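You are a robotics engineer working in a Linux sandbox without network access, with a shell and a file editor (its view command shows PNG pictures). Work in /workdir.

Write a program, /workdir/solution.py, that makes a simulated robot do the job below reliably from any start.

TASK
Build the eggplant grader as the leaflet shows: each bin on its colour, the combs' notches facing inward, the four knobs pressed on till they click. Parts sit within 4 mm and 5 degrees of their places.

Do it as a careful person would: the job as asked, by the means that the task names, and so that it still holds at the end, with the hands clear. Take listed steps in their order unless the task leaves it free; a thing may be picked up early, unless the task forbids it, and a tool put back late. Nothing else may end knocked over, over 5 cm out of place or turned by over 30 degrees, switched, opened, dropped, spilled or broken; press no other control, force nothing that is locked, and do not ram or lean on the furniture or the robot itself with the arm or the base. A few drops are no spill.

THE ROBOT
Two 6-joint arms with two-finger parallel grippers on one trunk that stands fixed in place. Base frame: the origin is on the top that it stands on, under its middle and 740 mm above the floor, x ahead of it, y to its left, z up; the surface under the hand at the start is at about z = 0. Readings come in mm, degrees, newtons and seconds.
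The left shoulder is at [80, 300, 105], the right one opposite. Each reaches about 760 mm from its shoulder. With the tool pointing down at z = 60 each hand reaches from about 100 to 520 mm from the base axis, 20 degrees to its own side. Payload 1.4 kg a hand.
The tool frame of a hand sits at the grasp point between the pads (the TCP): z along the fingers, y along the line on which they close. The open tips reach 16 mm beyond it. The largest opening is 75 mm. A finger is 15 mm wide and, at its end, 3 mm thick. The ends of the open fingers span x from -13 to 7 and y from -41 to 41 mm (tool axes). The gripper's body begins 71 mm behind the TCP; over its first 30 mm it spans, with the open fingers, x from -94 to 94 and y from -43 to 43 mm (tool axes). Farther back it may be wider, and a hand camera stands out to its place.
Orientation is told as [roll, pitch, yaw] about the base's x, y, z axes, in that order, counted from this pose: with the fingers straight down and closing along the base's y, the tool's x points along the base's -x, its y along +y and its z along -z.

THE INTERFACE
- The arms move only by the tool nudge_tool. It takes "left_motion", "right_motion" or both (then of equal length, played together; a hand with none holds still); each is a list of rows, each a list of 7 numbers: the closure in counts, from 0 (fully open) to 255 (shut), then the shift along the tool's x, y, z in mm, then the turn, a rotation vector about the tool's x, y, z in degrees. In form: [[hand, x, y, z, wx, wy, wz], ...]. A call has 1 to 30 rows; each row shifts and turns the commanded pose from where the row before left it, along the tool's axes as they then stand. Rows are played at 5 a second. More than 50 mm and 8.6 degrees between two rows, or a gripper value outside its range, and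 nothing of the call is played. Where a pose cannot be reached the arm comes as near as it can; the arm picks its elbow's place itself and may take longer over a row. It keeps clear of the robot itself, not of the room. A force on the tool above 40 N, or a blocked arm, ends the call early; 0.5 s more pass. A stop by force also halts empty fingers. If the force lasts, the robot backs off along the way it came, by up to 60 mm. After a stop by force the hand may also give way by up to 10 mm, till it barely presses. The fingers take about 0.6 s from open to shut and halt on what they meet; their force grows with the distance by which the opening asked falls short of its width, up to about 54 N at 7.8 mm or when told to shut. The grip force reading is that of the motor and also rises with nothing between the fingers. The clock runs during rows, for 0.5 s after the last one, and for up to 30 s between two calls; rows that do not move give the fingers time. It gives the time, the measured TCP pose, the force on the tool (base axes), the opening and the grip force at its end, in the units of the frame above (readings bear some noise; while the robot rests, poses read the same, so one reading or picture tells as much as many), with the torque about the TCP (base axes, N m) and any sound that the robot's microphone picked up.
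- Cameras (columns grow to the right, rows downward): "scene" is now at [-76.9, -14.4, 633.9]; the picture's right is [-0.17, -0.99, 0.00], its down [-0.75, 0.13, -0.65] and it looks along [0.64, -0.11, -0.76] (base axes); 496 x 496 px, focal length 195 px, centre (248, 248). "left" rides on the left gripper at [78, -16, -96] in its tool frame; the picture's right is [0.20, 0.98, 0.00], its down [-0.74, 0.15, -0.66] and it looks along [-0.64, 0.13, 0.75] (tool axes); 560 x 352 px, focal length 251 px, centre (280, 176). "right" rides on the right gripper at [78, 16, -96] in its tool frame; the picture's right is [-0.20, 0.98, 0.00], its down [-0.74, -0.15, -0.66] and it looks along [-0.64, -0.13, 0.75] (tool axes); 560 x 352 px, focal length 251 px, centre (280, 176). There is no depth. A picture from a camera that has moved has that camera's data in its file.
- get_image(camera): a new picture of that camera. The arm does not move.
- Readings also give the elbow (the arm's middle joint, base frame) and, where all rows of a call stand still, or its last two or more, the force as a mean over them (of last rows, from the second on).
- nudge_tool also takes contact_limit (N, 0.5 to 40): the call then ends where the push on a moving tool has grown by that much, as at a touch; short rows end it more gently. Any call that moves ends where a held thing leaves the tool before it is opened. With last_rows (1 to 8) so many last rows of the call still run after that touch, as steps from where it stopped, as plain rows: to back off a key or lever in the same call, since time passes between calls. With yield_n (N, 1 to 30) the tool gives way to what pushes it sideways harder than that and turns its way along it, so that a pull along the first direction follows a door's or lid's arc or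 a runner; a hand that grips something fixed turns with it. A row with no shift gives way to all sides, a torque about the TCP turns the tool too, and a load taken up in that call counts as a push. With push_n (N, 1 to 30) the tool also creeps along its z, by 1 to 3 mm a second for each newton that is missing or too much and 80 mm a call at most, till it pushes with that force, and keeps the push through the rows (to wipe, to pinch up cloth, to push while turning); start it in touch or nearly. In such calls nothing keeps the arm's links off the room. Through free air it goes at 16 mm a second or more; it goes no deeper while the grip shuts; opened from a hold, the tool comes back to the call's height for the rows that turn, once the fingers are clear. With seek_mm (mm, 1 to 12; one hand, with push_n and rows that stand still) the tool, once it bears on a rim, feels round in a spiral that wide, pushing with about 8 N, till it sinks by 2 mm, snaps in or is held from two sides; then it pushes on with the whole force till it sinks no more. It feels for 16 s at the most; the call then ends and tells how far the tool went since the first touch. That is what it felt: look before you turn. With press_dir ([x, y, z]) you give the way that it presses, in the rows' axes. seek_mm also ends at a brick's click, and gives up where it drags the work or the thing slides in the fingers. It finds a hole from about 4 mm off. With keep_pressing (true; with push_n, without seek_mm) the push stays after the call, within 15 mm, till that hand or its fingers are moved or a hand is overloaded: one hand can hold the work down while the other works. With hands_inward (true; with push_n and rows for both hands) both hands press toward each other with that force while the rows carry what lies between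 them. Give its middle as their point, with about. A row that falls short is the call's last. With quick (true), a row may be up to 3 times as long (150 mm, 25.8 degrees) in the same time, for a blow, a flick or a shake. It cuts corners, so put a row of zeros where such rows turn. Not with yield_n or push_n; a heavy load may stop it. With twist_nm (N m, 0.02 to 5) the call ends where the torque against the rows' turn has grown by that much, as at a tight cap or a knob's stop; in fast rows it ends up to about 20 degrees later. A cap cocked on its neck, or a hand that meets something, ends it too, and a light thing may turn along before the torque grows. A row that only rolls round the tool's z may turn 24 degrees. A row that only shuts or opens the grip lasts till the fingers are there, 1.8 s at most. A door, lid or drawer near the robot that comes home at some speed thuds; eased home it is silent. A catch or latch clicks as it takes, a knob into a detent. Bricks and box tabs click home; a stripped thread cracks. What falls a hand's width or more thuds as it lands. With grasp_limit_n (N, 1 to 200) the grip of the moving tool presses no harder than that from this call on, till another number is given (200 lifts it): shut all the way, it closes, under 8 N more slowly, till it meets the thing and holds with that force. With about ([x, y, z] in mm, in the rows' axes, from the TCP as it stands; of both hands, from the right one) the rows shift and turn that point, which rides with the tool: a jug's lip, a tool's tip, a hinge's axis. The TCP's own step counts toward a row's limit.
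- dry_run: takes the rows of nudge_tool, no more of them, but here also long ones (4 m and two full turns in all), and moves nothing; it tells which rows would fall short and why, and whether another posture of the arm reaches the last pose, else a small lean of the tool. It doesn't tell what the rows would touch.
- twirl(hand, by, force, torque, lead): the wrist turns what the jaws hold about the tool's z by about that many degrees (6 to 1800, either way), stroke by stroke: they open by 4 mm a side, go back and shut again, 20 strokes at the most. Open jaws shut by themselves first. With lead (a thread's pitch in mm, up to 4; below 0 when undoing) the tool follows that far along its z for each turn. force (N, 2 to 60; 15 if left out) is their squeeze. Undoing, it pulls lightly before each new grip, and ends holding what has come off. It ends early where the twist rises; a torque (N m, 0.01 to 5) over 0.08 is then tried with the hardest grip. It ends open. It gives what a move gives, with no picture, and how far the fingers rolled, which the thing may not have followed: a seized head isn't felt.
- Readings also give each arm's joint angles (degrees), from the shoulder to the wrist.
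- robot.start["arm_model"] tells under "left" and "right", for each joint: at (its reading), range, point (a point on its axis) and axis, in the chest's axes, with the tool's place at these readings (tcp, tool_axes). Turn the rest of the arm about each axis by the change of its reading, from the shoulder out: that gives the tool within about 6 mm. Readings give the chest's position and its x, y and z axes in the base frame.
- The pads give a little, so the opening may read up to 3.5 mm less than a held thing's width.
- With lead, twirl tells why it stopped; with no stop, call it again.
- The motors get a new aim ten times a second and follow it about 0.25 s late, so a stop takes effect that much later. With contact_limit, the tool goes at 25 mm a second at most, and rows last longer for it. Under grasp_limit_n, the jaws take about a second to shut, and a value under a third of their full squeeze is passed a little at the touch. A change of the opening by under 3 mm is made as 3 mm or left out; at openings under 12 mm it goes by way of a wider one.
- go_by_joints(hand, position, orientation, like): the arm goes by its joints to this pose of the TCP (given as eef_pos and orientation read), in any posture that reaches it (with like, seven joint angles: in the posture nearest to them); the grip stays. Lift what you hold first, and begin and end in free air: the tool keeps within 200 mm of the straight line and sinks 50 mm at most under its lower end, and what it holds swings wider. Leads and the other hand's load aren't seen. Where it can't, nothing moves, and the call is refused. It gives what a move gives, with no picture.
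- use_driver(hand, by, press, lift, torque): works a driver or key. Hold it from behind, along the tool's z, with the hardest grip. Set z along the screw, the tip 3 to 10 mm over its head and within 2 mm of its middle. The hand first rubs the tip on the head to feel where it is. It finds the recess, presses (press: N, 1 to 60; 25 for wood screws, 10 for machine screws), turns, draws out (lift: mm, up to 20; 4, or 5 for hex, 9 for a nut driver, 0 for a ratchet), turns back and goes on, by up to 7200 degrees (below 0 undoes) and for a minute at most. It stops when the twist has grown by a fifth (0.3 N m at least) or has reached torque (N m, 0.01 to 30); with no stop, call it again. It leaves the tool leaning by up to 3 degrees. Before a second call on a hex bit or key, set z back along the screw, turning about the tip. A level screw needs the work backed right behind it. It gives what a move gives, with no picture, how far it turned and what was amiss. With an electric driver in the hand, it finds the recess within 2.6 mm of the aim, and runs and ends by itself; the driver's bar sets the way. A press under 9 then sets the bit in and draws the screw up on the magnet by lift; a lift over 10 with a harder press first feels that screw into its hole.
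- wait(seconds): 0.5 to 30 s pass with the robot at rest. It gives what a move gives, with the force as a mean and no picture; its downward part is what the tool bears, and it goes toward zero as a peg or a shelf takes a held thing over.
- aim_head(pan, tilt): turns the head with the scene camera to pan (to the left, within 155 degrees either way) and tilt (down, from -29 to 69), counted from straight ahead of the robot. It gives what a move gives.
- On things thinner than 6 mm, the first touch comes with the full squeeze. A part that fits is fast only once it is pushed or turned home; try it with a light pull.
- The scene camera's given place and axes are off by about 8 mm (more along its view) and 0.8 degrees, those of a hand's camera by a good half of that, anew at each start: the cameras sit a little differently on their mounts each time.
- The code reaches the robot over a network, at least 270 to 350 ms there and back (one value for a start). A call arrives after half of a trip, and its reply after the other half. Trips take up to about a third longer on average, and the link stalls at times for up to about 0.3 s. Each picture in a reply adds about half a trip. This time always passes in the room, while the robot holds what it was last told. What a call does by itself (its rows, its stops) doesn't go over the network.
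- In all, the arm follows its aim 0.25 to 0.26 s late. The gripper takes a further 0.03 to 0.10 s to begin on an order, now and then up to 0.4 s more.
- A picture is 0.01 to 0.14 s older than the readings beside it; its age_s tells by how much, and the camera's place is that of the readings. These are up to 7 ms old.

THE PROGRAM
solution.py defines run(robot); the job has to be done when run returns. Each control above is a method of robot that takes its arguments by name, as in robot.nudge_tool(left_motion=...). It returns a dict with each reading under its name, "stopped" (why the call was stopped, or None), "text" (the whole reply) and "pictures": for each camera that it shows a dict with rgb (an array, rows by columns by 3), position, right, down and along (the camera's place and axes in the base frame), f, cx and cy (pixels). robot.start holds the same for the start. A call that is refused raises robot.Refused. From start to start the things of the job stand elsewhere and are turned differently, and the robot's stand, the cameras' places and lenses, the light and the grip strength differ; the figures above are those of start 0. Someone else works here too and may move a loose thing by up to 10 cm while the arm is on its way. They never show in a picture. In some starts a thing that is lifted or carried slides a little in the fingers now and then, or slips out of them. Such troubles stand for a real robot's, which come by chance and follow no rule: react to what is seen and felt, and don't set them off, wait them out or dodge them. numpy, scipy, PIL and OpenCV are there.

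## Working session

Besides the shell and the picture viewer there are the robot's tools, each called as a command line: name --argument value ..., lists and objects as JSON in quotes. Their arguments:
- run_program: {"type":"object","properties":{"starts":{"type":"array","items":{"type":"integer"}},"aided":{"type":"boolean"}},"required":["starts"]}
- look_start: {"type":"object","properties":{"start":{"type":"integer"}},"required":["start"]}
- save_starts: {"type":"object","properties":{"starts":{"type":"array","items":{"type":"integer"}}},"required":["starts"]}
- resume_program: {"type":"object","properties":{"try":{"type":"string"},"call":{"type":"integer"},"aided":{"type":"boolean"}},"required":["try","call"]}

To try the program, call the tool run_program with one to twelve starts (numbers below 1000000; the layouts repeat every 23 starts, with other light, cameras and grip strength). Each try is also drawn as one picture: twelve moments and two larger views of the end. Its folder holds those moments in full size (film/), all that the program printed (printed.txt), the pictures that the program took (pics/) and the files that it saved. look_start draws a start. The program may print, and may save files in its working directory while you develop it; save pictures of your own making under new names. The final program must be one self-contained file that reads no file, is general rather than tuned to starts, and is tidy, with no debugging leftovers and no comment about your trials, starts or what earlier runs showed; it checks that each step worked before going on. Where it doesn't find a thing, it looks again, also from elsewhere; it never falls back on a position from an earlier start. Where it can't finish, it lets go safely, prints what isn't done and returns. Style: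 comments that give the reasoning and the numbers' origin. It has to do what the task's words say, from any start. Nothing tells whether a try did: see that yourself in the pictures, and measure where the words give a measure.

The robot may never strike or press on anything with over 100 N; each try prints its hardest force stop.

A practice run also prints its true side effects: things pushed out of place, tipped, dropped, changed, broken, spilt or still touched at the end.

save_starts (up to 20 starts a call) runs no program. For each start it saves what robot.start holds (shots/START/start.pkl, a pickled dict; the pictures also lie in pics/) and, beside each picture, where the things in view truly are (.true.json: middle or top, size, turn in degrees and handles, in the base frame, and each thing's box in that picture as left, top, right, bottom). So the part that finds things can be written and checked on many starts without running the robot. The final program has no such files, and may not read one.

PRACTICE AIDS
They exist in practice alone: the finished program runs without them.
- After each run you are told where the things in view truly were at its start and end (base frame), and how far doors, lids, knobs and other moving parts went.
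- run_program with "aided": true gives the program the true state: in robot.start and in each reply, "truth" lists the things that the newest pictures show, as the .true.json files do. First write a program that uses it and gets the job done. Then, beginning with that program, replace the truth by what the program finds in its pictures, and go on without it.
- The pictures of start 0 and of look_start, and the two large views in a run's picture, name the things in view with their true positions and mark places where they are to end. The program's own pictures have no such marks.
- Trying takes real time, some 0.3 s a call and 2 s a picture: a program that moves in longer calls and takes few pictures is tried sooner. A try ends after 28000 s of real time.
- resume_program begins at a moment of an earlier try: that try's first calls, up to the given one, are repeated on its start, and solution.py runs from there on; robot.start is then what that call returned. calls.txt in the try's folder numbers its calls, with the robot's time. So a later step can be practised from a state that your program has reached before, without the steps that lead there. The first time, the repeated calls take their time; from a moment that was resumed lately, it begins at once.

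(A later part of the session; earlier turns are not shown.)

```bash
cd /workdir && cat dev/p70_plan.py
```

```text
# ---------------------------------------------------------------------------
# Planning: keeping clear, routes, views and grasps
# ---------------------------------------------------------------------------

FREE_AREA = ((-330, 640), (-570, 480))     # clear of the walls; so is the table around things that lie beyond
TRAVEL_GAP = 15.0                          # mm: more than a moving arm strays from its path
REST = np.array([0.0, -33.0, 104.0, 63.0, 90.0, 0.0])      # the hand drawn in, 260 mm up
JOINT_WEIGHT = np.array([7.0, 7.0, 6.0, 3.5, 3.5, 2.0])    # about the mm that a degree moves the hand

Move = namedtuple("Move", "cost arm grasp alike seat")


class Planner:
    def __init__(self, world):
        self.world, self.random = world, world.random

    def clearance(self, arm, q, *args, **options):
        return self.gaps(arm, q, *args, **options).min(1)

    def gaps(self, arm, q, opening=None, ignore=(), floor=0.0, others=None):
        """For joint angles (n, 6): how far the arm and its load are from each obstacle, up to 30 mm.

        others: the balls of the other arm, if not as it stands.
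        """
        world, q = self.world, np.reshape(q, (-1, 6))
        if len(q) > 200:
            return np.concatenate([self.gaps(arm, part, opening, ignore, floor, others)
                                   for part in np.array_split(q, len(q) // 200 + 1)])
        hand = hand_balls(arm.name, opening or arm.opening())
        if arm.held and arm.held not in ignore:
            load = apply(arm.held.relative(), arm.held.grips.outline)
            hand = np.r_[hand, np.c_[load, np.zeros(len(load))]]
        T, points, axes = arm.chain(q)
        links, in_hand = link_balls(points, axes), placed(T, hand)
        centres = np.concatenate([links[:, 2:, :3], in_hand], 1)
        radii = np.r_[link_balls(*chain(arm.name, REST)[1:])[2:, 3] + 8, hand[:, 3] + 4 * (hand[:, 3] > 0)]
        bodies = [(t.shape, t.pose()) for t in world.known() if t.parent is not arm and t not in ignore]
        hulls = [apply(T, shape.hull()) for shape, T in bodies]
        area = np.array(FREE_AREA, float).T
        for t in world.known():
            if t.confirmed and not t.parent and t.name != "leaflet":
                corners = apply(t.pose(), t.shape.hull())[:, :2]
                area = np.array([np.minimum(area[0], corners.min(0) - 65), np.maximum(area[1], corners.max(0) + 65)])
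        inside = np.minimum(centres[..., :2] - area[0], area[1] - centres[..., :2]).min(-1)
        drawn_in = np.linalg.norm(centres[..., :2] - ARM_AXIS[arm.name][:2], axis=2) < 260
        inside[drawn_in & (centres[..., 2] > 220)] = 99.0                  # where the arm swings at rest
        above = centres[..., 2] - floor * (np.arange(len(radii)) > 2)      # the upper arm cannot rise
        gaps = [(above - radii).min(1), (inside - radii).min(1)]
        for (shape, T), hull in zip(bodies, hulls):
            low, high = hull.min(0), hull.max(0)
            near = np.nonzero(centres[..., 2] - radii < high[2] + 30)
            some, reach = centres[near], radii[near[1]] + 30
            rows = ((some[:, :2] > low[:2] - reach[:, None]) & (some[:, :2] < high[:2] + reach[:, None])).all(1)
            gaps.append(np.full(len(q), 30.0))
            np.minimum.at(gaps[-1], near[0][rows], shape.distance(apply(inv(T), some[rows]), reach[rows]) - reach[rows] + 30)
        own = np.linalg.norm(in_hand[:, ::3, None] - links[:, None, :6, :3], axis=3) - hand[::3, 3, None] - links[:, None, :6, 3]
        body = np.minimum(own.min((1, 2), initial=99) - 5, (world.stand.distance(centres, radii + 55) - radii).min(1))
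        # The robot keeps clear of itself by a coarser model, which begins to refuse poses some 20 mm out.
        body = np.maximum(body - 20, np.minimum(body, 2 + body / 10))
        others = world.other(arm).balls() if others is None else others
        others = others[(others[:, 3] > 0) | (np.arange(len(others)) % 4 == 0)]
        rows = (radii > 0) | (np.arange(len(radii)) % 4 == 0)
        apart = cdist(centres[:, rows].reshape(-1, 3), others[:, :3]) - others[:, 3]
        apart = apart.min(1).reshape(len(q), rows.sum()) - radii[rows]
        return np.minimum(np.stack(gaps + [body, apart.min(1) - 10], 1), 30.0)

    # --- routes

    def route(self, arm, goal, floor):
        """Corners of a path in joint space that keeps clear, or None.  It may begin and end in a tight spot."""
        start = arm.joints()
        ends = fk(arm.name, [start, goal])[:, :3, 3]
        tight = np.minimum(self.gaps(arm, [start, goal], floor=floor) - 2, TRAVEL_GAP / 2)
        if self.clearance(arm, goal, floor=-10) < 0:
            return None

        def free(q):
            far = cdist(fk(arm.name, q)[:, :3, 3], ends)
            return self.gaps(arm, q, floor=floor) >= np.minimum(TRAVEL_GAP, (tight + 0.2 * far[..., None]).min(1))

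        def passable(a, b):
            q = np.linspace(a, b, int(sweep(arm.name, a, b) / 9) + 3)
            return free(q[2::5]).all() and free(q).all()

        if passable(start, goal):
            return [goal]
        for count, width in ((60, 1.0), (250, 2.0)):
            nodes = start + self.random.uniform(-0.4, 1.4, (count, 1)).clip(0, 1) * (goal - start)
            nodes[:, 1:4] += self.random.uniform(0, 0.9, (count, 1)) * (REST - nodes)[:, 1:4]
            nodes += width * self.random.normal(size=(count, 6)) * [4, 4, 4, 6, 6, 8]
            nodes = nodes[joint_room(nodes) > 2]
            nodes = np.r_[[start, goal], nodes[self.clearance(arm, nodes, floor=floor) > TRAVEL_GAP + 5]]
            lengths = cdist(nodes * JOINT_WEIGHT, nodes * JOINT_WEIGHT) + 60
            lengths[0, 1] = lengths[1, 0] = np.inf
            checked = set()
            for _ in range(count):                 # only the edges of the shortest path so far are checked
                before, path = dijkstra(lengths, indices=0, return_predecessors=True)[1], [1]
                while before[path[0]] >= 0:
                    path.insert(0, before[path[0]])
                if len(path) == 1:
                    break
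                for a, b in zip(path, path[1:]):
                    if (a, b) not in checked and not passable(nodes[a], nodes[b]):
                        lengths[a, b] = lengths[b, a] = np.inf
                        break
                    checked.add((a, b))
                else:
                    return list(nodes[path[1:]])
        return None

    def way_out(self, arm, T, least):
        """The tool pose straight above T, by least or more, from which the arm can best travel."""
        heights = least + np.arange(0, 90, 10.0)
        q = arm.solve(np.array([raised(T, height) for height in heights]))
        count = max(int(np.cumprod(joint_room(q) > 1).sum()), 1)
        room = self.clearance(arm, np.nan_to_num(q[:count]))
        return raised(T, heights[np.argmax(np.minimum(room, TRAVEL_GAP + 3) - 0.02 * heights[:count])])

    # --- views

    def _clear_ones(self, arm, q, **options):
        q = q[(joint_room(q) > 4) & (np.abs(q[:, 0]) < 100)]
        return q[self.clearance(arm, q, **options) >= TRAVEL_GAP + 5] if len(q) else q

    def views(self, arm, target, distances, unlike=(), **options):
        """Joint angles, in the clear, at which the target lies in the picture's free half, beyond the fingers.

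        unlike: places of cameras from which these have to be well apart, as seen from the target.
        """
        count, picture = 5000, arm.picture
        pixels = self.random.uniform([picture.centre[0] - 110, 50], [picture.centre[0] + 110, 130], (count, 2))
        cameras = np.tile(np.eye(4), (count, 1, 1))
        cameras[:, :3, :3] = Rotation.from_quat(self.random.normal(size=(count, 4))).as_matrix()
        sight = np.einsum("nij,nj->ni", cameras[:, :3, :3], unit(picture.rays(pixels)))
        cameras[:, :3, 3] = target - sight * self.random.uniform(*distances, (count, 1))
        new = (sight @ unit(target - np.reshape(unlike, (-1, 3))).T < np.cos(np.radians(32))).all(1)
        return self._clear_ones(arm, arm.solve(cameras[new & (sight[:, 2] < -0.1)] @ inv(arm.lens())), **options)

    def blur(self, eye, thing, ends):
        """For each (point, other thing): how unsure a picture leaves the point's place on the other (3 x 3)."""
        world = self.world
        outline = world.outline(eye, [thing] + list({other for _, other in ends if other}))
        known = np.diag(spread(4, 4, 3, 3) ** -2)
        well_inside = eye.picture.inside(outline.pixels, 25)      # the view will not be just as planned

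        def unsure(what, frame):
            rows = (outline.body == world.numbers([what])[0]) & well_inside
            return np.linalg.inv(outline.information(rows, frame) + known)[:3, :3]

        frames = [inv(eye.camera()) @ pose(apply(thing.pose(), point)) for point, _ in ends]
        return np.array([unsure(thing, frame) + (unsure(other, frame) if other else 0)
                         for frame, (_, other) in zip(frames, ends)])

    def best_views(self, arm, targets, distances, thing, ends, besides=None, **options):
        """Views of these targets; first those that add most to what the camera besides shows of the ends."""
        given = np.linalg.inv(self.blur(besides, thing, ends)) if besides else 0

        def rated(q):
            with arm.imagined_at(q):
                unsure = np.linalg.inv(np.linalg.inv(self.blur(arm, thing, ends)) + given)
            way = np.linalg.norm((q - arm.joints()) * JOINT_WEIGHT)
            return np.einsum("nii,i->", unsure, [1, 1, 0.4]) * (1 + way / 1500), tuple(q)

        views = np.concatenate([self.views(arm, target, distances, **options) for target in targets])
        best = sorted(map(rated, self.random.permutation(views)[:50 if besides else 30]))
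        for width in (5.0, 3.0) if besides and best else ():
            near = np.repeat([q for _, q in best[:3]], 20, axis=0) + self.random.normal(0, width, (20 * len(best[:3]), 6))
            best = sorted(best + list(map(rated, self.random.permutation(self._clear_ones(arm, near, **options))[:18])))
        return [np.array(q) for _, q in best]

    # --- grasps

    def _strain(self, arm, tools, lift):
        """A cost for working at these tool poses, by the nearness of joint stops; infinite if out of reach."""
        room = np.min([joint_room(arm.solve(T)) for T in (tools, backed(tools), raised(tools, lift))], 0)
        return np.where(room > 3, 2 * ramp(room, 18, 3) ** 2, np.inf)

    def _crowding(self, arm, tools, part, opening, least=2.0):
        """A cost for the nearness of other things to the hand, at these poses and on the way there."""
        q = arm.solve(np.array([backed(tools, back) for back in (0, 20, BACK_OFF)]))
        with self.world.other(arm).imagined_at(REST):
            others = self.world.other(arm).balls()[:3]
        room = self.clearance(arm, q, opening, [part], floor=-8, others=others).reshape(3, -1).min(0)
        balls = hand_balls(arm.name, opening)
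        lowest = (placed(tools, balls)[..., 2] - 1.2 * balls[:, 3]).min(1)
        return np.where((room > least) & (lowest > 0.5), 2 * ramp(room, 9, 2) + 3 * np.maximum(2 - room, 0), np.inf)

    def _costs(self, arm, part, T, seat):
        """Costs [alike, grasp] of taking a part from T to a seat, the things around left aside."""
        grips = part.grips
        there = seat.pose() @ grips.alike[:, None] @ grips.poses
        # A rod that was taken from one side and is put down from the other has its fingers askew.
        askew = (there[..., 2, 1] / 0.6) ** 2 + np.where(there[..., 2, 2] > -0.5, np.inf, 0)
        return grips.costs + self._strain(arm, T @ grips.poses, 35) + self._strain(arm, there, seat.lift) + askew

    def ease(self, part, T, seat):
        return min(self._costs(arm, part, T, seat).min() for arm in self.world.arms)

    def direct(self, part, T, seat, failures=()):
        """The cheapest Move that takes a part from T to a seat in one grasp, or None.

        It avoids grasps that have failed.  Each time that there was none, the fingers may crowd the neighbours more.
        """
        grips, moves, least = part.grips, [], max(2.0 - 2 * failures.count(None), -4.0)
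        for arm in self.world.arms:
            costs = self._costs(arm, part, T, seat)
            for grasp in (failed.grasp for failed in failures if failed and failed.arm is arm):
                costs += 3 * np.exp(-np.linalg.norm(grips.poses[:, :3, :3] - grasp[:3, :3], axis=(1, 2)) ** 2 / 0.2)
            usable = np.argsort(costs.min(0))[:min(np.isfinite(costs.min(0)).sum(), 250)]
            if not len(usable):
                continue
            costs = costs[:, usable] + self._crowding(arm, T @ grips.poses[usable], part, grips.wide, least)
            best = np.argsort(costs, axis=None)[:min(np.isfinite(costs).sum(), 250)]
            if not len(best):
                continue
            alike, grasp = np.unravel_index(best, costs.shape)
            there = seat.pose() @ grips.alike[alike] @ grips.poses[usable[grasp]]
            total = costs[alike, grasp] + self._crowding(arm, there, part, grips.loose)
            k = total.argmin()
            if np.isfinite(total[k]):
                moves.append(Move(total[k], arm, grips.poses[usable[grasp[k]]], grips.alike[alike[k]], seat))
        return min(moves, key=lambda move: move.cost, default=None)

    def free_spots(self, part, count=400):
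        """Seats for a part on the table, with room around."""
        world, height = self.world, -part.shape.low[2]
        spots = np.array([flat(*v, height) for v in self.random.uniform([110, -480, 0], [540, 380, 360], (count, 3))])
        points = placed(spots, part.grips.outline)
        room = np.min([shape.distance(apply(inv(T), points), 40).min(1) for shape, T in
                       [(t.shape, t.pose()) for t in world.known() if t is not part] + [(world.stand, np.eye(4))]], 0)
        room = np.minimum(room, (np.array(FREE_AREA)[:, 1] - 30 - points[..., :2]).min((1, 2)))
        return [Seat([part], None, T, 0.0, [((0, 0, 0), None)], (12.0, 12.0))
                for T in spots[(room > 25) & (points[..., 0].min(1) > 40)]]

    def put_down_spot(self, arm):
        """The nearest good Seat on the table for what the arm holds, or None."""
        part, spots = arm.held, self.free_spots(arm.held, 1500)
        balls = hand_balls(arm.name, part.grips.loose)
        for spot in spots:                 # the fingers may reach below it
            drop = max(1.5 - placed(spot.T @ inv(part.relative()), balls)[:, 2].min(), 0)
            spot.T, spot.falls = raised(spot.T, drop), drop > 0
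        tools = np.reshape([spot.T for spot in spots], (-1, 4, 4)) @ inv(part.relative())
        costs = self._strain(arm, tools, 35) + np.linalg.norm(tools[:, :3, 3] - arm.pose()[:3, 3], axis=1) / 200
        return next((spots[k] for k in np.argsort(costs)[:30] if np.isfinite(costs[k])
                     and np.isfinite(self._crowding(arm, tools[[k]], part, part.grips.loose))), None)

    def tip(self, part):
        """A Move that rolls a toppled part past its point of balance (45 degrees) and lets it fall on its foot."""
        T, options = part.pose(), []
        for spot in self.free_spots(part):
            tilt, drop = self.random.uniform([10, 1], [36, 10])
            spot.T, spot.falls = spot.T @ pose(R=rot("y", -tilt)), True
            spot.T = raised(spot.T, drop - apply(spot.T, part.shape.hull())[:, 2].min())
            options.append((self.ease(part, T, spot) + tilt / 15 + drop / 3, spot))
        moves = (self.direct(part, T, spot, part.failures) for _, spot in sorted(options, key=lambda pair: pair[0])[:60])
        return next(filter(None, moves), None)

    def move(self, part, seat):
        """The next Move toward a seat: there, or to a spot on the table from which it can be taken anew."""
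        if part.toppled():
            return self.tip(part)
        T = part.pose()
        best = self.direct(part, T, seat, part.failures)
        if best and best.cost < 6:
            return best

        def promise(spot):
            return self.ease(part, T, spot) + self.ease(part, spot.pose(), seat)

        spots = self.free_spots(part, 3000 if len(part.grips.alike) < 3 else 100)
        for hope, k in sorted((promise(spot), k) for k, spot in enumerate(spots))[:12]:
            if best and hope + 4 > best.cost:
                break
            first, second = self.direct(part, T, spots[k], part.failures), self.direct(part, spots[k].pose(), seat)
            if first and second and (not best or first.cost + second.cost + 4 < best.cost):
                best = first._replace(cost=first.cost + second.cost + 4)
        return best
```

```bash
cd /workdir && cat dev/p80_survey.py dev/debug.py dev/x_all.py dev/x_stress.py
```

```text
# ---------------------------------------------------------------------------
# Getting about, and finding out where everything is
# ---------------------------------------------------------------------------

def parked(arm, outward):
    """The rest pose, swung outward by so many degrees."""
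    return np.r_[outward * np.sign(ARM_AXIS[arm.name][1]), REST[1:]]


class Scout:
    """Moves the arms through free air and looks for things."""

    def __init__(self, world, planner):
        self.world, self.planner = world, planner
        self.swings = cycle((65, -25, 30))

    def floor(self):
        """Height up to which things may stand that are not yet found, or that someone has moved."""
        return max([35.0] + [t.shape.high[2] + 10 for t in self.world.things if not t.found()])

    def travel(self, arm, goal):
        for _ in range(4):
            corners = self.planner.route(arm, goal, self.floor()) or self._with_room(arm, goal)
            if not corners:
                raise Mishap(f"no free way for the {arm.name} arm")
            if arm.run_through(corners):
                return
        raise Mishap(f"the {arm.name} arm is blocked")

    def _with_room(self, arm, goal):
        """The route to a goal after the other arm has made way, or None."""
        other, route = self.world.other(arm), partial(self.planner.route, floor=self.floor())
        for outward in () if other.held else (0, 35, 55, 70):
            with other.imagined_at(parked(other, outward)):
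                corners = route(arm, goal)
            aside = corners and route(other, parked(other, outward))
            if aside and other.run_through(aside):
                return corners
        return None

    def rest(self, arm):
        if np.abs(arm.joints() - REST)[1:].max() > 4 and not self.visit(arm, [parked(arm, a) for a in (0, 35, 70)]):
            raise Mishap(f"the {arm.name} arm cannot be drawn in")

    def swing(self, outward):
        """Swing both arms outward at rest, where they are too high up to meet anything."""
        for arm in self.world.arms:
            self.rest(arm)
        for arm in self.world.arms:
            arm.run_through([parked(arm, outward)])

    def visit(self, arm, views):
        """Go to the first of these views that there is a way to; false if there is none."""
        for q in views[:4]:
            with suppress(Mishap):
                self.travel(arm, q)
                return True
        return False

    def find_missing(self, eye, least):
        """Search the eye's picture for all that is not yet found; true if nothing is missing then."""
        world = self.world
        for thing in world.things:
            if not thing.parent and not thing.found():
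                world.find(eye, thing, least=least)
        return len(world.known()) == len(world.things)

    def overview(self, least):
        """Look over the table with the scene camera, with the arms swung this way and that."""
        for _ in range(3):
            self.swing(next(self.swings))
            self.world.look(self.world.head)
            if self.find_missing(self.world.head, least):
                break
        self.swing(0)

    def tune(self, arm, base):
        """Learn how the camera sits on the hand, and from looks at the base how the arm errs."""
        world, planner = self.world, self.planner
        for opening in (FULL_OPENING, 15, 45):
            arm.open_to(opening)
            world.sight_fingers(arm)
        good = 0
        for _ in range(6):
            # At first the hand may be some centimetres from where it is read.
            target, floor = base.pose()[:3, 3], max(self.floor(), 110 if good else 150)
            if good:
                views = planner.views(arm, target, (300, 420), floor=floor)
                views = views[np.argsort(-np.linalg.norm(views[:8] - arm.joints(), axis=1))]
            else:
                views = planner.best_views(arm, [target], (300, 420), base, [((0, 0, 0), None)], floor=floor)
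            if self.visit(arm, views):
                world.snap(arm)
                good += world.align(arm, base) > GOOD_SHARE
            if good == 3:
                return self.rest(arm)
        raise Mishap(f"the {arm.name} hand's camera does not show the base")

    def nearest_first(self, point):
        return sorted(self.world.arms, key=lambda arm: np.linalg.norm(ARM_AXIS[arm.name] - point))

    def look_at(self, point, thing=None, unlike=(), floor=60):
        """Take a picture of a point on the table, or a thing there, from close by.  Gives the arm used."""
        floor = max(self.floor(), floor)
        for arm in self.nearest_first(point):
            self.rest(self.world.other(arm))
            if thing:
                ends = [(end, None) for end in (thing.shape.low, thing.shape.high)]
                views = self.planner.best_views(arm, [point], (200, 340), thing, ends, unlike=unlike, floor=floor)
            else:
                views = sorted(self.planner.views(arm, point, (200, 340), unlike, floor=floor)[:12],
                               key=lambda q: np.linalg.norm((fk(arm.name, q) @ arm.lens())[:2, 3] - point[:2]))
            if self.visit(arm, views):
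                self.world.look(arm)
                return arm
        return None

    def confirm(self, thing):
        """Check from close by what was found from afar; forget it if it is not there."""
        world = self.world
        for _ in range(2):
            family = world.family(thing)
            main = family[len(family) // 2]
            arm = self.look_at(main.middle(), main)
            if not arm:
                continue
            for other in world.known():
                if not other.parent and not other.confirmed:
                    other.confirmed = world.verify(arm, other)
            self.find_missing(arm, 0.7)
            if thing.confirmed:
                return
        thing.forget()
        world.decoys.append((thing.name, thing.last_pose[:2, 3]))

    def locate(self, part):
        """Find a part within some 200 mm of where it was lost, however it lies.  False if it is not there.

        The best guess so far is looked at from ever other sides, till two pictures in a row leave it unchanged.
        """
        world, shape, last = self.world, part.shape, part.last_pose
        faces = rot("z", yaw_of(last)) @ part.faces          # no fall turns a comb's pockets round
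        centre = apply(last, shape.middle()) * [1, 1, 0]
        spots = cycle([centre] * 3 + list(ring(centre, 140, 5)))
        angle = np.degrees(5 / np.linalg.norm(shape.high - shape.low))
        world.at_work, glimpses, proofs = [], [], 0
        for count in range(16):
            guess, spot = (part.pose(), part.middle()) if part.found() else (last, next(spots))
            eye = self.look_at(spot, part.found() and part, [g.camera[:3, 3] for g in glimpses[-2:]], floor=100)
            guessed, seen = part.found(), part.seen
            part.forget()
            glimpses = glimpses[-4:] + [Glimpse(world, eye, shape)] if eye else glimpses[1:]
            if not eye or len(glimpses) < 2:
                continue
            centres = world.random.choice([centre, spot], 30000) + 45 * world.random.standard_t(3, (30000, 3))
            T, score = best_pose(glimpses, shape, faces, np.r_[[guess] * 20, lying(shape, faces, centres, world.random)], world.random)
            unchanged = guessed and gap(T, guess)[0] < 5
            proofs = (proofs + 1) * (unchanged and seen)
            if score > UNSEEN_MARK + 0.07 and (seen or not unchanged):
                part.put(None, T, spread(2, 1.5, min(angle, 2), angle))
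            if proofs > 1 and score > max(0.55 - 0.03 * count, 0.3):      # a plain view scores 0.5 and more
                world.study(eye)
                part.confirmed = part.fallen = True
                return True
        part.forget()
        return False

    def find_again(self, thing):
        """Look for a thing that seems to be gone: once more at its place, then around it, then everywhere."""
        if thing.found():
            self.world.at_work = [thing]
            self.look_at(thing.middle(), thing)
            if not thing.missed:
                return
        if thing.root().missed:
            thing = thing.root()
        for _ in range(2):
            thing.forget()
            if isinstance(thing, Part) and self.locate(thing):
                return
            self.overview(0.6)
            self.survey()
            if not isinstance(thing, Part):        # the survey takes everything to stand upright on the table
                return

    def survey(self):
        """Find everything that is not yet found, and confirm it.  The longer that takes, the less will do."""
        world = self.world
        spots = [np.array([x, y, 0.0]) for y in (-480, 330, -220, 60) for x in (200, 480)]
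        searches = 0
        for _ in range(5 * len(spots) + len(world.things)):
            doubtful = [t for t in world.known() if not t.parent and not t.confirmed]
            if doubtful:
                self.confirm(doubtful[0])
                continue
            if len(world.known()) == len(world.things):
                return
            searches += 1
            least = max(0.66 - 0.015 * searches, 0.5)
            if searches % 5 == 0:
                self.overview(least)
            else:
                spots = spots[1:] + spots[:1]
                arm = self.look_at(spots[-1])
                if arm:
                    self.find_missing(arm, least)
        raise Mishap("not found: " + ", ".join(t.name for t in world.things if not t.found()))


# ===== development only =====
import pickle, time, os, traceback
np.set_printoptions(precision=1, suppress=True, linewidth=200)
exec(open('/workdir/dev/draw.py').read())
DBG = dict(n=0, calls=0, t0=time.time(), pics=0)
def log(*a):
    print('[%d p%d %.0fs]' % (DBG['calls'], DBG['n'], time.time() - DBG['t0']), *a, file=DBG.setdefault('f', open('log.txt', 'a')), flush=True)
def state(w):
    own = w.things + w.arms
    return dict(x=w.belief.x.copy(), P=w.belief.P.copy(),
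                things=[(own.index(t.parent) if t.parent else None, t.anchor, t.confirmed, t.missed) for t in w.things], viewpoints=[list(t.viewpoints) for t in w.things], at_work=[own.index(t) for t in w.at_work],
                arms=[dict({k: np.copy(getattr(a, k)) for k in ('read', 'moments', 'lead', 'lag', 'command', 'given_mount')}, lift=a.lift, lifting=a.lifting, held_width=a.held_width, width=a.width, closure=a.closure,
                           command_known=a.command_known, held=own.index(a.held) if a.held else None) for a in w.arms], head=w.head.picture.camera)
def set_state(w, s):
    own = w.things + w.arms
    w.belief.x, w.belief.P = s['x'].copy(), s['P'].copy()
    for t, (p, a, c, m) in zip(w.things, s['things']):
        t.parent, t.anchor, t.confirmed, t.missed = (None if p is None else own[p]), a, c, m
    for t, v in zip(w.things, s.get('viewpoints', [[]] * 99)): t.viewpoints = list(v)
    w.at_work = [own[i] for i in s.get('at_work', [])]
    for a, d in zip(w.arms, s['arms']):
        for k, v in d.items(): setattr(a, k, v)
        a.held = None if d['held'] is None else own[d['held']]
    w.head.picture.camera = s['head']
def begin(robot, resume=None):
    '''resume: (run folder name, calls)'''
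    spy = Spy(robot)
    if resume:
        d = '/workdir/runs/' + resume[0]
        spy.start = pickle.load(open(d + '/start.pkl' if os.path.exists(d + '/start.pkl') else '/workdir/shots/%s/start.pkl' % d.split('start')[1], 'rb'))
    pickle.dump({k: v for k, v in spy.start.items()}, open('start.pkl', 'wb'))
    job = Job(spy)
    if resume:
        f = d + ('/after_%03d.pkl' % resume[1] if len(resume) == 2 else '/snap/%03d_after.pkl' % resume[2])
        set_state(job.world, pickle.load(open(f, 'rb'))); DBG['calls'] = resume[1]
    pickle.dump(state(job.world), open('first.pkl', 'wb')); DBG['world'] = job.world
    return job
def checkpoint(w):
    pickle.dump(state(w), open('after_%03d.pkl' % DBG['calls'], 'wb'))
class Spy:
    def __init__(s, r): s.r = r; s.start = r.start; s.Refused = r.Refused
    def __getattr__(s, name):
        def call(**k):
            DBG['calls'] += 1
            r = getattr(s.r, name)(**k); DBG['last'] = r
            if r.get('stopped') or 'out of reach' in r['text'] or 'heard' in r['text']: log('CALL', name, r.get('stopped'), ' | '.join(l for l in r['text'].split('\n') if not l.startswith(('left_', 'right_', 'chest', 'head', 't:', 'left j', 'right j')))[:400])
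            return r
        return call
def wrap_method(cls, name, after=None, before=None):
    f = getattr(cls, name)
    def g(self, *a, **k):
        if before: before(self, *a, **k)
        r = f(self, *a, **k)
        if after: after(self, r, *a, **k)
        return r
    setattr(cls, name, g)
def _snap(w, r, eye):
    DBG['n'] += 1
    os.makedirs('snap', exist_ok=True)
    d = DBG['last']['pictures'][eye.name]
    pickle.dump(dict(state=state(w), eye=eye.name, pic=d, calls=DBG['calls'], truth=DBG['last'].get('truth')), open('snap/%03d.pkl' % DBG['n'], 'wb'))
def _after(w, eye):
    pickle.dump(state(w), open('snap/%03d_after.pkl' % DBG['n'], 'wb'))
def short(t): return t.name.replace(' ', '')[:7]
TRUE_NAME = {'bin': 'size bin', 'comb': ('tall comb', 'short comb'), 'rod': 'grading rod', 'bar': 'keeper bar', 'knob': 'push knob'}
def versus(w, part, truth):
    '''true middle in the base's axes, estimate minus truth'''
    if isinstance(truth, dict): truth = truth.get('things')
    for t in truth or []:
        if t['name'] == 'grader base': DBG['base'] = t
    if not truth or 'base' not in DBG or not part.found(): return ''
    B = flat(*DBG['base']['centre'][:2], DBG['base']['yaw']); mine = inv(w.things[1].pose()) @ part.pose()
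    mid = apply(mine, (part.shape.low + part.shape.high) / 2)
    c = [(np.linalg.norm(apply(inv(B), t['centre']) - mid), i) for i, t in enumerate(truth) if t['name'] in TRUE_NAME[part.name.split()[-1]]]
    if not c or min(c)[0] > 40: return ''
    t = truth[min(c)[1]]; true = apply(inv(B), t['centre'])
    zs = apply(mine, part.shape.hull())[:, 2]
    return 'TRUE %s z%s tilt %s | est-true %s z %.1f %.1f' % (true, t['foot_top_z'], t['tilt'], mid - true, zs.min(), zs.max())
def _study(w, r, eye):
    for a in w.arms:
        if a.held: DBG['part'] = a.held
    v = versus(w, DBG['part'], DBG['last'].get('truth')) if 'part' in DBG else ''
    if v: log('        ', v)
    _after(w, eye); log('  look', eye.name, ' '.join(short(t) for t in w.things if t.seen), 'MISSED ' + ' '.join(short(t) for t in w.things if t.missed) if any(t.missed for t in w.things) else '')
def _find(w, r, eye, t, *a, **k):
    _after(w, eye)
    if r: log('  found', t.name, eye.name, '%.2f' % r, t.pose()[:3, 3], '%.0f' % yaw_of(t.pose()))
if not globals().get('OFFLINE'):
    wrap_method(World, 'snap', _snap)
    wrap_method(World, 'study', _study)
    wrap_method(World, 'find', _find)
    wrap_method(World, 'sight_fingers', lambda w, r, arm: (_after(w, arm), log('  fingers', arm.name, r, w.belief.x[arm.mount])))
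    wrap_method(World, 'align', lambda w, r, eye, t: (_after(w, eye), log('  align', eye.name, '%.2f' % r, w.belief.x[eye.offset], t.pose()[:3, 3])))
    _bp = best_pose
    def best_pose(gl, shape, *a):
        T, score = _bp(gl, shape, *a)
        log('  guess %.2f' % score, np.array([100 * g.score(T[None], 1.6)[0] for g in gl]).astype(int), apply(T, shape.middle()), 'yaw %.0f' % yaw_of(T), 'up', 10 * T[2, :3])
        return T, score
    def _located(s, r, part):
        _after(s.world, None); log(' LOCATED' if r else ' NOT LOCATED', part.name, versus(s.world, part, DBG['last'].get('truth')))
    wrap_method(Scout, 'locate', _located, before=lambda s, part: log(' locate', part.name, part.last_pose[:3, 3]))
    wrap_method(World, 'verify', lambda w, r, eye, t: r and (_after(w, eye), log('  confirmed', t.name, t.pose()[:3, 3], '%.0f' % yaw_of(t.pose()))))
    wrap_method(Planner, 'route', lambda p, r, arm, goal, *a, **k: log('  route', arm.name, None if r is None else len(r), fk(arm.name, goal)[:3, 3]))
    wrap_method(Mishap, '__init__', lambda e, r, *a: log('MISHAP', *a))
def tool_info(T):
    return 'lean %.0f' % np.degrees(np.arccos(-T[2, 2]))
def _go(a, r, T, **k):
    d = difference(a.pose(), T)
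    log('    go', a.name, r, 'err', d, 'F', a.force, 'w %.1f' % a.width)
def _ends_in(s, r, T):
    log('   ENDS IN', r, s.miss(T).ravel())
if not globals().get('OFFLINE'):
    wrap_method(Fitter, 'install', before=lambda f, part, seat: log('INSTALL', part.name, part.pose()[:3, 3], '->', seat.pose()[:3, 3]))
    wrap_method(Planner, 'move', lambda p, r, part, seat, *a: log(' move', None if not r else '%s cost %.1f %s %s grasp %s %s' % (r.arm.name, r.cost, 'direct' if r.seat is seat else 'via %s' % r.seat.T[:2, 3], tool_info(part.pose() @ r.grasp), apply(r.grasp, PINCH * UP), tool_info(r.seat.pose() @ r.alike @ r.grasp))))
    wrap_method(Arm, 'go', _go)
    wrap_method(Seat, 'ends_in', _ends_in)
    wrap_method(Fitter, '_hover', lambda f, r, part, arm, seat, end, miss, eye: log('   hover', end, 'aim', miss[end], 'is', seat.miss(part.pose()).ravel()))
    wrap_method(Fitter, '_take_hold', before=lambda f, arm, part, move: log('  held width %.1f' % arm.width, untwist(inv(arm.pose()) @ part.pose() @ move.grasp)))
    wrap_method(World, 'verdict', lambda w, r, eye, part, seat: r and log(' verdict' if r > 0 else ' AGAINST', eye.name, part.name, versus(w, part, DBG['last'].get('truth'))))
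    wrap_method(Fitter, 'inspect', lambda f, r, seats, *a: log(' SITS', [bool(s.part) for s in seats]))
    wrap_method(Fitter, 'install', lambda f, r, part, seat: pickle.dump(state(f.world), open('after_%03d.pkl' % DBG['calls'], 'wb')))
# ----- event recorder: everything that changes the belief, so that runs can be replayed offline
EVENTS = []
def _ref(w, v):
    own = w.things + w.arms + [w.head, w]
    for i, o in enumerate(own):
        if v is o: return ('@', i)
    if isinstance(v, Move): return ('@move', _ref(w, v.arm), v.grasp, v.alike)
    if isinstance(v, list) and v and isinstance(v[0], Thing): return ('@list', [_ref(w, t) for t in v])
    if isinstance(v, dict): return {k: x for k, x in v.items() if k not in ('pictures', 'truth', 'text')}
    if isinstance(v, Fitter): return ('@fitter',)
    if isinstance(v, Seat): return None
    return v
def _deref(job, v):
    w = job.world
    if isinstance(v, tuple) and v and isinstance(v[0], str):
        if v[0] == '@': return (w.things + w.arms + [w.head, w])[v[1]]
        if v[0] == '@move': return Move(0, _deref(job, v[1]), v[2], v[3], None)
        if v[0] == '@list': return [_deref(job, t) for t in v[1]]
        if v[0] == '@fitter': return job.fitter
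    return v
def record(cls, name):
    f = getattr(cls, name)
    def g(self, *a, **k):
        w = DBG.get('world')
        if w and not DBG.get('depth'):
            EVENTS.append(dict(name=name, args=[_ref(w, v) for v in (self,) + a], kw={n: _ref(w, v) for n, v in k.items()}, calls=DBG['calls'], n=DBG['n'],
                               held=[_ref(w, x.held) for x in w.arms], at_work=[_ref(w, t) for t in w.at_work],
                               found=[t.anchor is not None for t in w.things], confirmed=[t.confirmed for t in w.things]))
        DBG['depth'] = DBG.get('depth', 0) + 1
        try: return f(self, *a, **k)
        finally: DBG['depth'] -= 1
    setattr(cls, name, g)
if not globals().get('OFFLINE'):
    for c, names in ((World, 'note snap study find verify verdict align sight_fingers'), (Fitter, '_take_hold'), (Thing, 'put attach loosen rests_at forget')):
        for name in names.split(): record(c, name)
def save_events():
    pickle.dump(EVENTS, open('events.pkl', 'wb'))

def shifted(T, d): return pose(T[:3, 3] + d, T[:3, :3])
def tool_pose(p, yaw=0.0, lean=0.0, roll=0.0): return pose(p, rot("z", yaw) @ rot("y", -lean) @ rot("x", roll) @ DOWN)
RESUME = None
def run(robot):
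    job = begin(robot, RESUME)
    log('T0', time.time())
    try:
        if not RESUME:
            job.prepare()
            checkpoint(job.world)
        else:
            fill = job.fill
            def fill_rest(seats):
                for seat in seats:
                    for part in seat.parts:
                        if not seat.part and part not in DBG.setdefault('taken', []) and part.parent is seat.parent and seat.holds(part.pose()):
                            seat.part = part; DBG['taken'].append(part)
                fill(seats)
            job.fill = fill_rest
        job.build()
        job.leave()
        print('DONE', job.left_over(), end=' ')
    except Exception:
        print(traceback.format_exc()[-300:]); log(traceback.format_exc())
    save_events()
    print('calls', DBG['calls'], 'pics', DBG['n'], 'clicks', job.world.clicks, '%.0fs' % (time.time() - DBG['t0']))

# the whole job, with parts let fall on purpose (practice of the recovery)
CHANCE = {'bin': 0.2, 'comb': 0.2, 'rod': 0.4, 'bar': 0.5, 'knob': 0.4}
def run(robot):
    job = begin(robot)
    w, scout, planner, fitter = job.world, job.scout, job.planner, job.fitter
    rnd = np.random.default_rng(int(time.time() * 1000) % 100000)
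    approach, done = fitter._approach, set()
    def dropping(part, arm, seat):
        if part in done or rnd.random() > CHANCE[part.name.split()[-1]]:
            done.add(part)
            return approach(part, arm, seat)
        done.add(part)
        if rnd.random() < (0.7 if 'comb' in part.name else 0.3):
            how = 'lift'
            arm.held = None; arm.open_to(part.grips.wide)
        else:
            above = fitter._tool_for(part, seat, np.array([[0, 0, seat.depth + 2.0]]))
            corners = planner.route(arm, arm.solve(planner.way_out(arm, above, 16)), scout.floor()) or [arm.joints()]
            share = rnd.uniform(0.1, 0.25 if 'comb' in part.name else 0.7); how = 'travel %.2f' % share
            end = arm.joints() + share * (corners[0] - arm.joints())
            count = max(int(sweep(arm.name, arm.joints(), end) / 25), 1) + 3
            n, row = [0], arm._row
            def late(step=np.eye(4)):
                n[0] += 1
                if n[0] >= count - 2: arm.closure = int(round(255 * (1 - part.grips.wide / FULL_OPENING)))
                return row(step)
            arm._row, arm.held = late, None
            arm._follow(np.linspace(arm.joints(), end, count + 1)[1:])
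            del arm._row
        arm.held = part; arm.held_width = 999
        log('DROP', part.name, how, part.pose()[:3, 3])
        raise Mishap('dropped the %s (%s)' % (part.name, how))
    fitter._approach = dropping
    try:
        job.prepare(); checkpoint(w)
        job.build()
        job.leave()
        print('DONE', job.left_over(), end=' ')
    except Exception:
        print(traceback.format_exc()[-200:]); log(traceback.format_exc())
    save_events()
    print('calls', DBG['calls'], 'pics', DBG['n'], 'clicks', w.clicks, '%.0fs' % (time.time() - DBG['t0']))
```

```bash
cd /workdir && cat dev/p60_world.py
```

```text
# ---------------------------------------------------------------------------
# The world: looking at things and finding them
# ---------------------------------------------------------------------------

TABLE_AREA = ((0, 760), (-720, 580))       # where things are searched for
FARTHEST = 650.0                           # from an arm's axis: beyond that no hand gets down to the table
FOUND_SCORE = 0.42                         # of a search; a plain view scores 0.7 and more
GOOD_SHARE = 0.55                          # of a thing's edges; a plain view shows 0.7 and more
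CLOSE_VIEW = 0.6                           # pixels a mm
ASTRAY = spread(3, 3, 3, 2)                # how far off its seat a part lies that has caught on the rim


class World:
    def __init__(self, robot):
        self.robot = robot
        self.belief = Belief()
        self.head = Head(self.belief, robot.start)
        self.arms = [Arm(robot, self.belief, hand, self.note) for hand in HANDS]
        self.things = []
        self.at_work = []                  # the things that the step under way depends on
        self.decoys = []                   # (name, place) of what looked like a thing but was not
        self.clicks = 0                    # how many have been heard
        self.stand = stand_shape()
        self.random = np.random.default_rng(0)

    def add(self, kind, *args, **options):
        self.things.append(kind(self.belief, *args, **options))
        return self.things[-1]

    def note(self, reply):
        self.clicks += bool(re.search("heard.*(snap|click)", reply["text"]))
        for arm in self.arms:
            arm.note(reply)

    def other(self, arm):
        return self.arms[arm is self.arms[0]]

    def known(self):
        return [thing for thing in self.things if thing.found()]

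    def family(self, thing):
        return [thing] + [t for child in self.things if child.parent is thing for t in self.family(child)]

    def save(self):
        return self.belief.x.copy(), self.belief.P.copy(), [(t.parent, t.anchor, t.viewpoints) for t in self.things]

    def restore(self, saved):
        self.belief.x, self.belief.P = saved[0].copy(), saved[1].copy()
        for thing, state in zip(self.things, saved[2]):
            thing.parent, thing.anchor, thing.viewpoints = state

    # --- what a camera should see

    def _owners(self):
        return self.known() + self.arms

    def _shapes(self):
        return [t.shape for t in self.known()] + [gripper_shape(arm.opening()) for arm in self.arms] + [self.stand]

    def _poses(self):
        return np.array([owner.pose() for owner in self._owners()] + [np.eye(4)])

    def bodies(self, eye):
        """All that is known, as (shape, pose in the camera)."""
        return list(zip(self._shapes(), inv(eye.camera()) @ self._poses()))

    def blinds(self, eye):
        """The balls of the arms (up to the hands' bodies) that hide things from a camera, in its axes."""
        balls = np.concatenate([arm.balls()[:LINK_BALLS + 7 * (arm is not eye)] for arm in self.arms])
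        balls[:, :3] = apply(inv(eye.camera()), balls[:, :3])
        return balls[np.linalg.norm(balls[:, :3], axis=1) > balls[:, 3] + 10]

    def numbers(self, things):
        owners = self._owners()
        return [owners.index(t) for t in things]

    def outline(self, eye, things):
        return Outline(eye.picture, self.bodies(eye), self.numbers(things), self.blinds(eye))

    def magnification(self, eye, T):
        """Pixels a mm for a thing at T."""
        return eye.picture.f / np.linalg.norm(eye.camera()[:3, 3] - T[:3, 3])

    def _viewpoint(self, eye, thing):
        return (inv(thing.pose()) @ eye.camera())[:3, 3]

    def _novelty(self, eye, thing):
        """Pictures from the same side err alike, so each further one is worth less."""
        here = self._viewpoint(eye, thing)
        return 1 / (1 + sum(np.linalg.norm(here - there) < 25 for there in thing.viewpoints[-12:])) ** 0.8

    # --- measuring

    def snap(self, eye):
        eye.note_picture(Picture(self.robot.get_image(camera=eye.name)["pictures"][eye.name]))

    def measure(self, eye, things, blur=12.0, guess=None):
        """Fit things to the eye's picture and believe it.  Gives support(things), as of a Fit.

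        guess(place, size) may tell where the fit begins; place(w) is the first thing's pose in the camera.
        """
        belief, wanted, poses = self.belief, self.numbers(things), self._poses()
        moving = list(things) + [eye] * (eye in self.arms)

        def place(x):
            poses[self.numbers(moving)] = [owner.pose(x) for owner in moving]
            return inv(eye.camera(x)) @ poses

        before = place(belief.x)
        D = belief.directions(lambda x: np.concatenate([difference(*pair) for pair in
                                                        zip(place(x)[wanted], before[wanted])]), uses(eye, *things))
        w = guess(lambda v: place(belief.x + D @ v)[wanted[0]], D.shape[1]) if guess else np.zeros(D.shape[1])
        worth = np.zeros(len(poses))
        worth[wanted] = [1.0 if thing is eye else self._novelty(eye, thing) for thing in things]
        fit = Fit(eye.picture, self._shapes(), worth, self.blinds(eye), lambda v: place(belief.x + D @ v), w, blur)
        belief.take(D, fit.w, fit.cov)
        return lambda some=things: fit.support(self.numbers(some))

    def best_of(self, attempts, least, enough=0.85):
        """Make attempts, each from the present belief, and keep the one that gives the most.

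        Gives that much.  If it is no more than least, the belief stays as it was.
        """
        saved = best = self.save()
        most = 0.0
        for attempt in attempts:
            value = attempt()
            if value > max(most, least):
                best = self.save()
            most = max(most, value)
            self.restore(saved)
            if most > enough:
                break
        self.restore(best)
        return most

    def sight_fingers(self, arm):
        """Learn from the fingers in a picture how the hand's camera sits on its mount."""
        def attempt():
            return self.measure(arm, [arm], 8.0, lambda _, size: 0.9 * self.random.normal(size=size))()[1]

        self.snap(arm)
        return self.best_of([attempt] * 8, GOOD_SHARE) > GOOD_SHARE

    def align(self, eye, thing):
        """Measure a thing that may lie far from where the picture should show it.  Gives its share."""
        def attempt():
            count, share = self.measure(eye, family, 6.0, lambda place, size: best_guess(
                eye.picture, self._marks(thing), place, size, self.random))()
            return share * (count >= 10)

        family = self.family(thing)
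        return self.best_of([attempt] * 3, GOOD_SHARE, 0.7)

    def look(self, eye):
        self.snap(eye)
        self.study(eye)

    def study(self, eye):
        """Learn from the eye's picture about all things in it, and notice those that have moved."""
        known = self.known()
        if not known:
            return
        counts = np.bincount(self.outline(eye, known).body, minlength=len(known))
        for thing in known:
            thing.seen = False
        things = [t for t, count in zip(known, counts) if count >= 10]
        if not things:
            return
        saved = self.save()
        support = self.measure(eye, things)
        if support()[1] < GOOD_SHARE:              # perhaps it is the camera that is elsewhere
            first = self.save()
            self.restore(saved)
            eye.shake(4)
            shaken, second = self.save(), self.measure(eye, things)
            if second()[1] > support()[1] + 0.1:
                support, saved = second, shaken
            else:
                self.restore(first)
        shares = {t: support([t]) for t in things}
        doubtful = [t for t in things if shares[t][1] < GOOD_SHARE]
        if doubtful:
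            self.restore(saved)
            if len(doubtful) < len(things):
                self.measure(eye, [t for t in things if t not in doubtful])
        for thing in things:
            count, share = shares[thing]
            close = self.magnification(eye, thing.pose()) > CLOSE_VIEW
            if thing in doubtful and thing in self.at_work and count >= 10 and close:
                share = self._look_closer(eye, thing)
            thing.seen = share > 0.45 and count >= 10
            thing.missed = share < 0.3 and count >= 20 and close or thing.missed and not thing.seen
            if thing.seen:
                thing.viewpoints.append(self._viewpoint(eye, thing))

    def _look_closer(self, eye, thing):
        """Try whether a thing has slipped or been moved.  Gives the share of its edges found."""
        def loosened(what, unsure):
            what.loosen(unsure)
            return self.measure(eye, self.family(what))()[1] - 0.12

        def searched():
            return self.find(eye, root, reach=150) - 0.15

        root = thing.root()
        attempts = [lambda: self.measure(eye, [thing])()[1]]
        if thing.parent:
            attempts.append(lambda: loosened(thing, 5 * SLIP if thing.parent in self.arms else spread(4, 3, 2, 2)))
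        if not root.parent:
            attempts.append(lambda: loosened(root, spread(5, 0, 0, 3)))
        if not isinstance(root, Part):             # a part may lie on something, which one picture does not tell
            attempts.append(searched)
        return self.best_of(attempts, 0.4, GOOD_SHARE)

    # --- searching

    def _marks(self, thing):
        """The marks of a thing and of what lies on it, in its axes."""
        marks = [(paint, heights, *np.array(pair, float)) for paint, heights, *pair in thing.shape.marks]
        return marks + [(paint, heights, *apply(child.relative(), pair)) for child in self.things
                        if child.parent is thing for paint, heights, *pair in self._marks(child)]

    def _hidden(self, eye, family):
        """Gives hidden(paint, height): the pixels where other things may hide or mimic such a mark."""
        picture, to_camera = eye.picture, inv(eye.camera())
        robot = np.zeros((picture.height, picture.width), np.uint8)
        for ball in self.blinds(eye):
            if ball[2] > ball[3] / 2:
                cv2.fillConvexPoly(robot, picture.silhouette(ball[:3] + ball[3] * BALL_CORNERS), 1)
        owners = self.known() + [None] * 3
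        solids = [(owner, paint, apply(T, corners))
                  for owner, shape, T in zip(owners, self._shapes(), self._poses()) if owner not in family
                  for corners, paint in zip(shape.corners, shape.paints)]

        def hidden(paint, height):
            mask = robot.copy()
            for owner, other, corners in solids:
                if owner is None or TONE[other] == TONE[PAINT[paint]] or corners[:, 2].max() > height + 15:
                    seen = apply(to_camera, corners)
                    if seen[:, 2].max() > 10:
                        cv2.fillConvexPoly(mask, picture.silhouette(seen), 1)
            return cv2.dilate(mask, np.ones((5, 5), np.uint8)) > 0

        return hidden

    def candidates(self, eye, thing, reach=None):
        """Search the eye's picture for a thing on the table, with what lies on it: [(score, pose)]."""
        height = -thing.shape.low[2]
        marks = [(paint, heights, on + height * UP, beside + height * UP) for paint, heights, on, beside in self._marks(thing)]
        area = [(c - reach, c + reach) for c in thing.pose()[:2, 3]] if reach else TABLE_AREA
        peaks = search(eye.picture, eye.camera(), marks, self._hidden(eye, self.family(thing)), area,
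                       thing.grain, thing.period)

        def doubt(x, y):
            return 0.2 * sum(name == thing.name and np.hypot(x - at[0], y - at[1]) < 40 for name, at in self.decoys)

        return [(score - doubt(x, y), flat(x, y, yaw, height)) for score, x, y, yaw in peaks
                if min(np.hypot(x - axis[0], y - axis[1]) for axis in ARM_AXIS.values()) < FARTHEST]

    def find(self, eye, thing, reach=None, least=0.5):
        """Search for a thing, and believe the best place.  Gives the share of its edges there, or 0.

        A place is rated by the mean of that share and the search's score, which has to exceed least.
        """
        def attempt(score, T):
            thing.put(None, T, spread(15, 0.1, 0.05, 6))
            blur = max(2.0, 1.5 * thing.grain * self.magnification(eye, T))
            count, share = self.measure(eye, self.family(thing), blur)()
            rating = (score + share) / 2 * (count >= 8 and share > 0.5)
            shares[rating] = share
            return rating

        shares = {}
        peaks = [peak for peak in self.candidates(eye, thing, reach) if peak[0] > max(FOUND_SCORE, 2 * least - 0.9)]
        rating = self.best_of([partial(attempt, *peak) for peak in peaks], least, 0.8)
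        if rating <= least:
            return 0.0
        thing.seen, thing.missed = True, False
        return shares[rating]

    def verify(self, eye, thing):
        """Whether the eye's picture shows a thing well and whole enough to be sure of it, at or near its place."""
        family = self.family(thing)
        ends = apply(inv(eye.camera()) @ thing.pose(), thing.shape.hull()[::2])
        if self.magnification(eye, thing.pose()) < CLOSE_VIEW or eye.picture.inside(eye.picture.project(ends)).mean() < 0.5:
            return False

        def as_believed():
            count, share = self.measure(eye, family)()
            return share * (count >= 10)

        attempts = [as_believed, lambda: self.find(eye, thing, reach=80) - 0.03]
        return self.best_of(attempts, thing.proof, max(thing.proof, 0.75)) > thing.proof

    def verdict(self, eye, part, seat):
        """What the eye's picture tells of a part that is believed in its seat: 1 for, -1 against, 0 too little.

        It is against if the part's edges are not there, or fit clearly better outside the seat.
        """
        def loose(guess):
            part.loosen(ASTRAY)
            return self.measure(eye, [part], 5.0 if guess else 12.0, guess)()[1]

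        def anywhere(_, size):
            return 0.8 * self.random.normal(size=size)

        if self.magnification(eye, part.pose()) < CLOSE_VIEW or len(self.outline(eye, [part]).body) < 45:
            return 0
        saved = self.save()
        seated = self.measure(eye, [part], 4.0)()[1]
        self.restore(saved)
        best = self.best_of([partial(loose, guess) for guess in (None, anywhere, anywhere)], seated + 0.12)
        fits = seat.holds(part.pose())
        self.restore(saved)
        return -1 if not fits or max(seated, best) < 0.35 else int(max(seated, best) > GOOD_SHARE)
```

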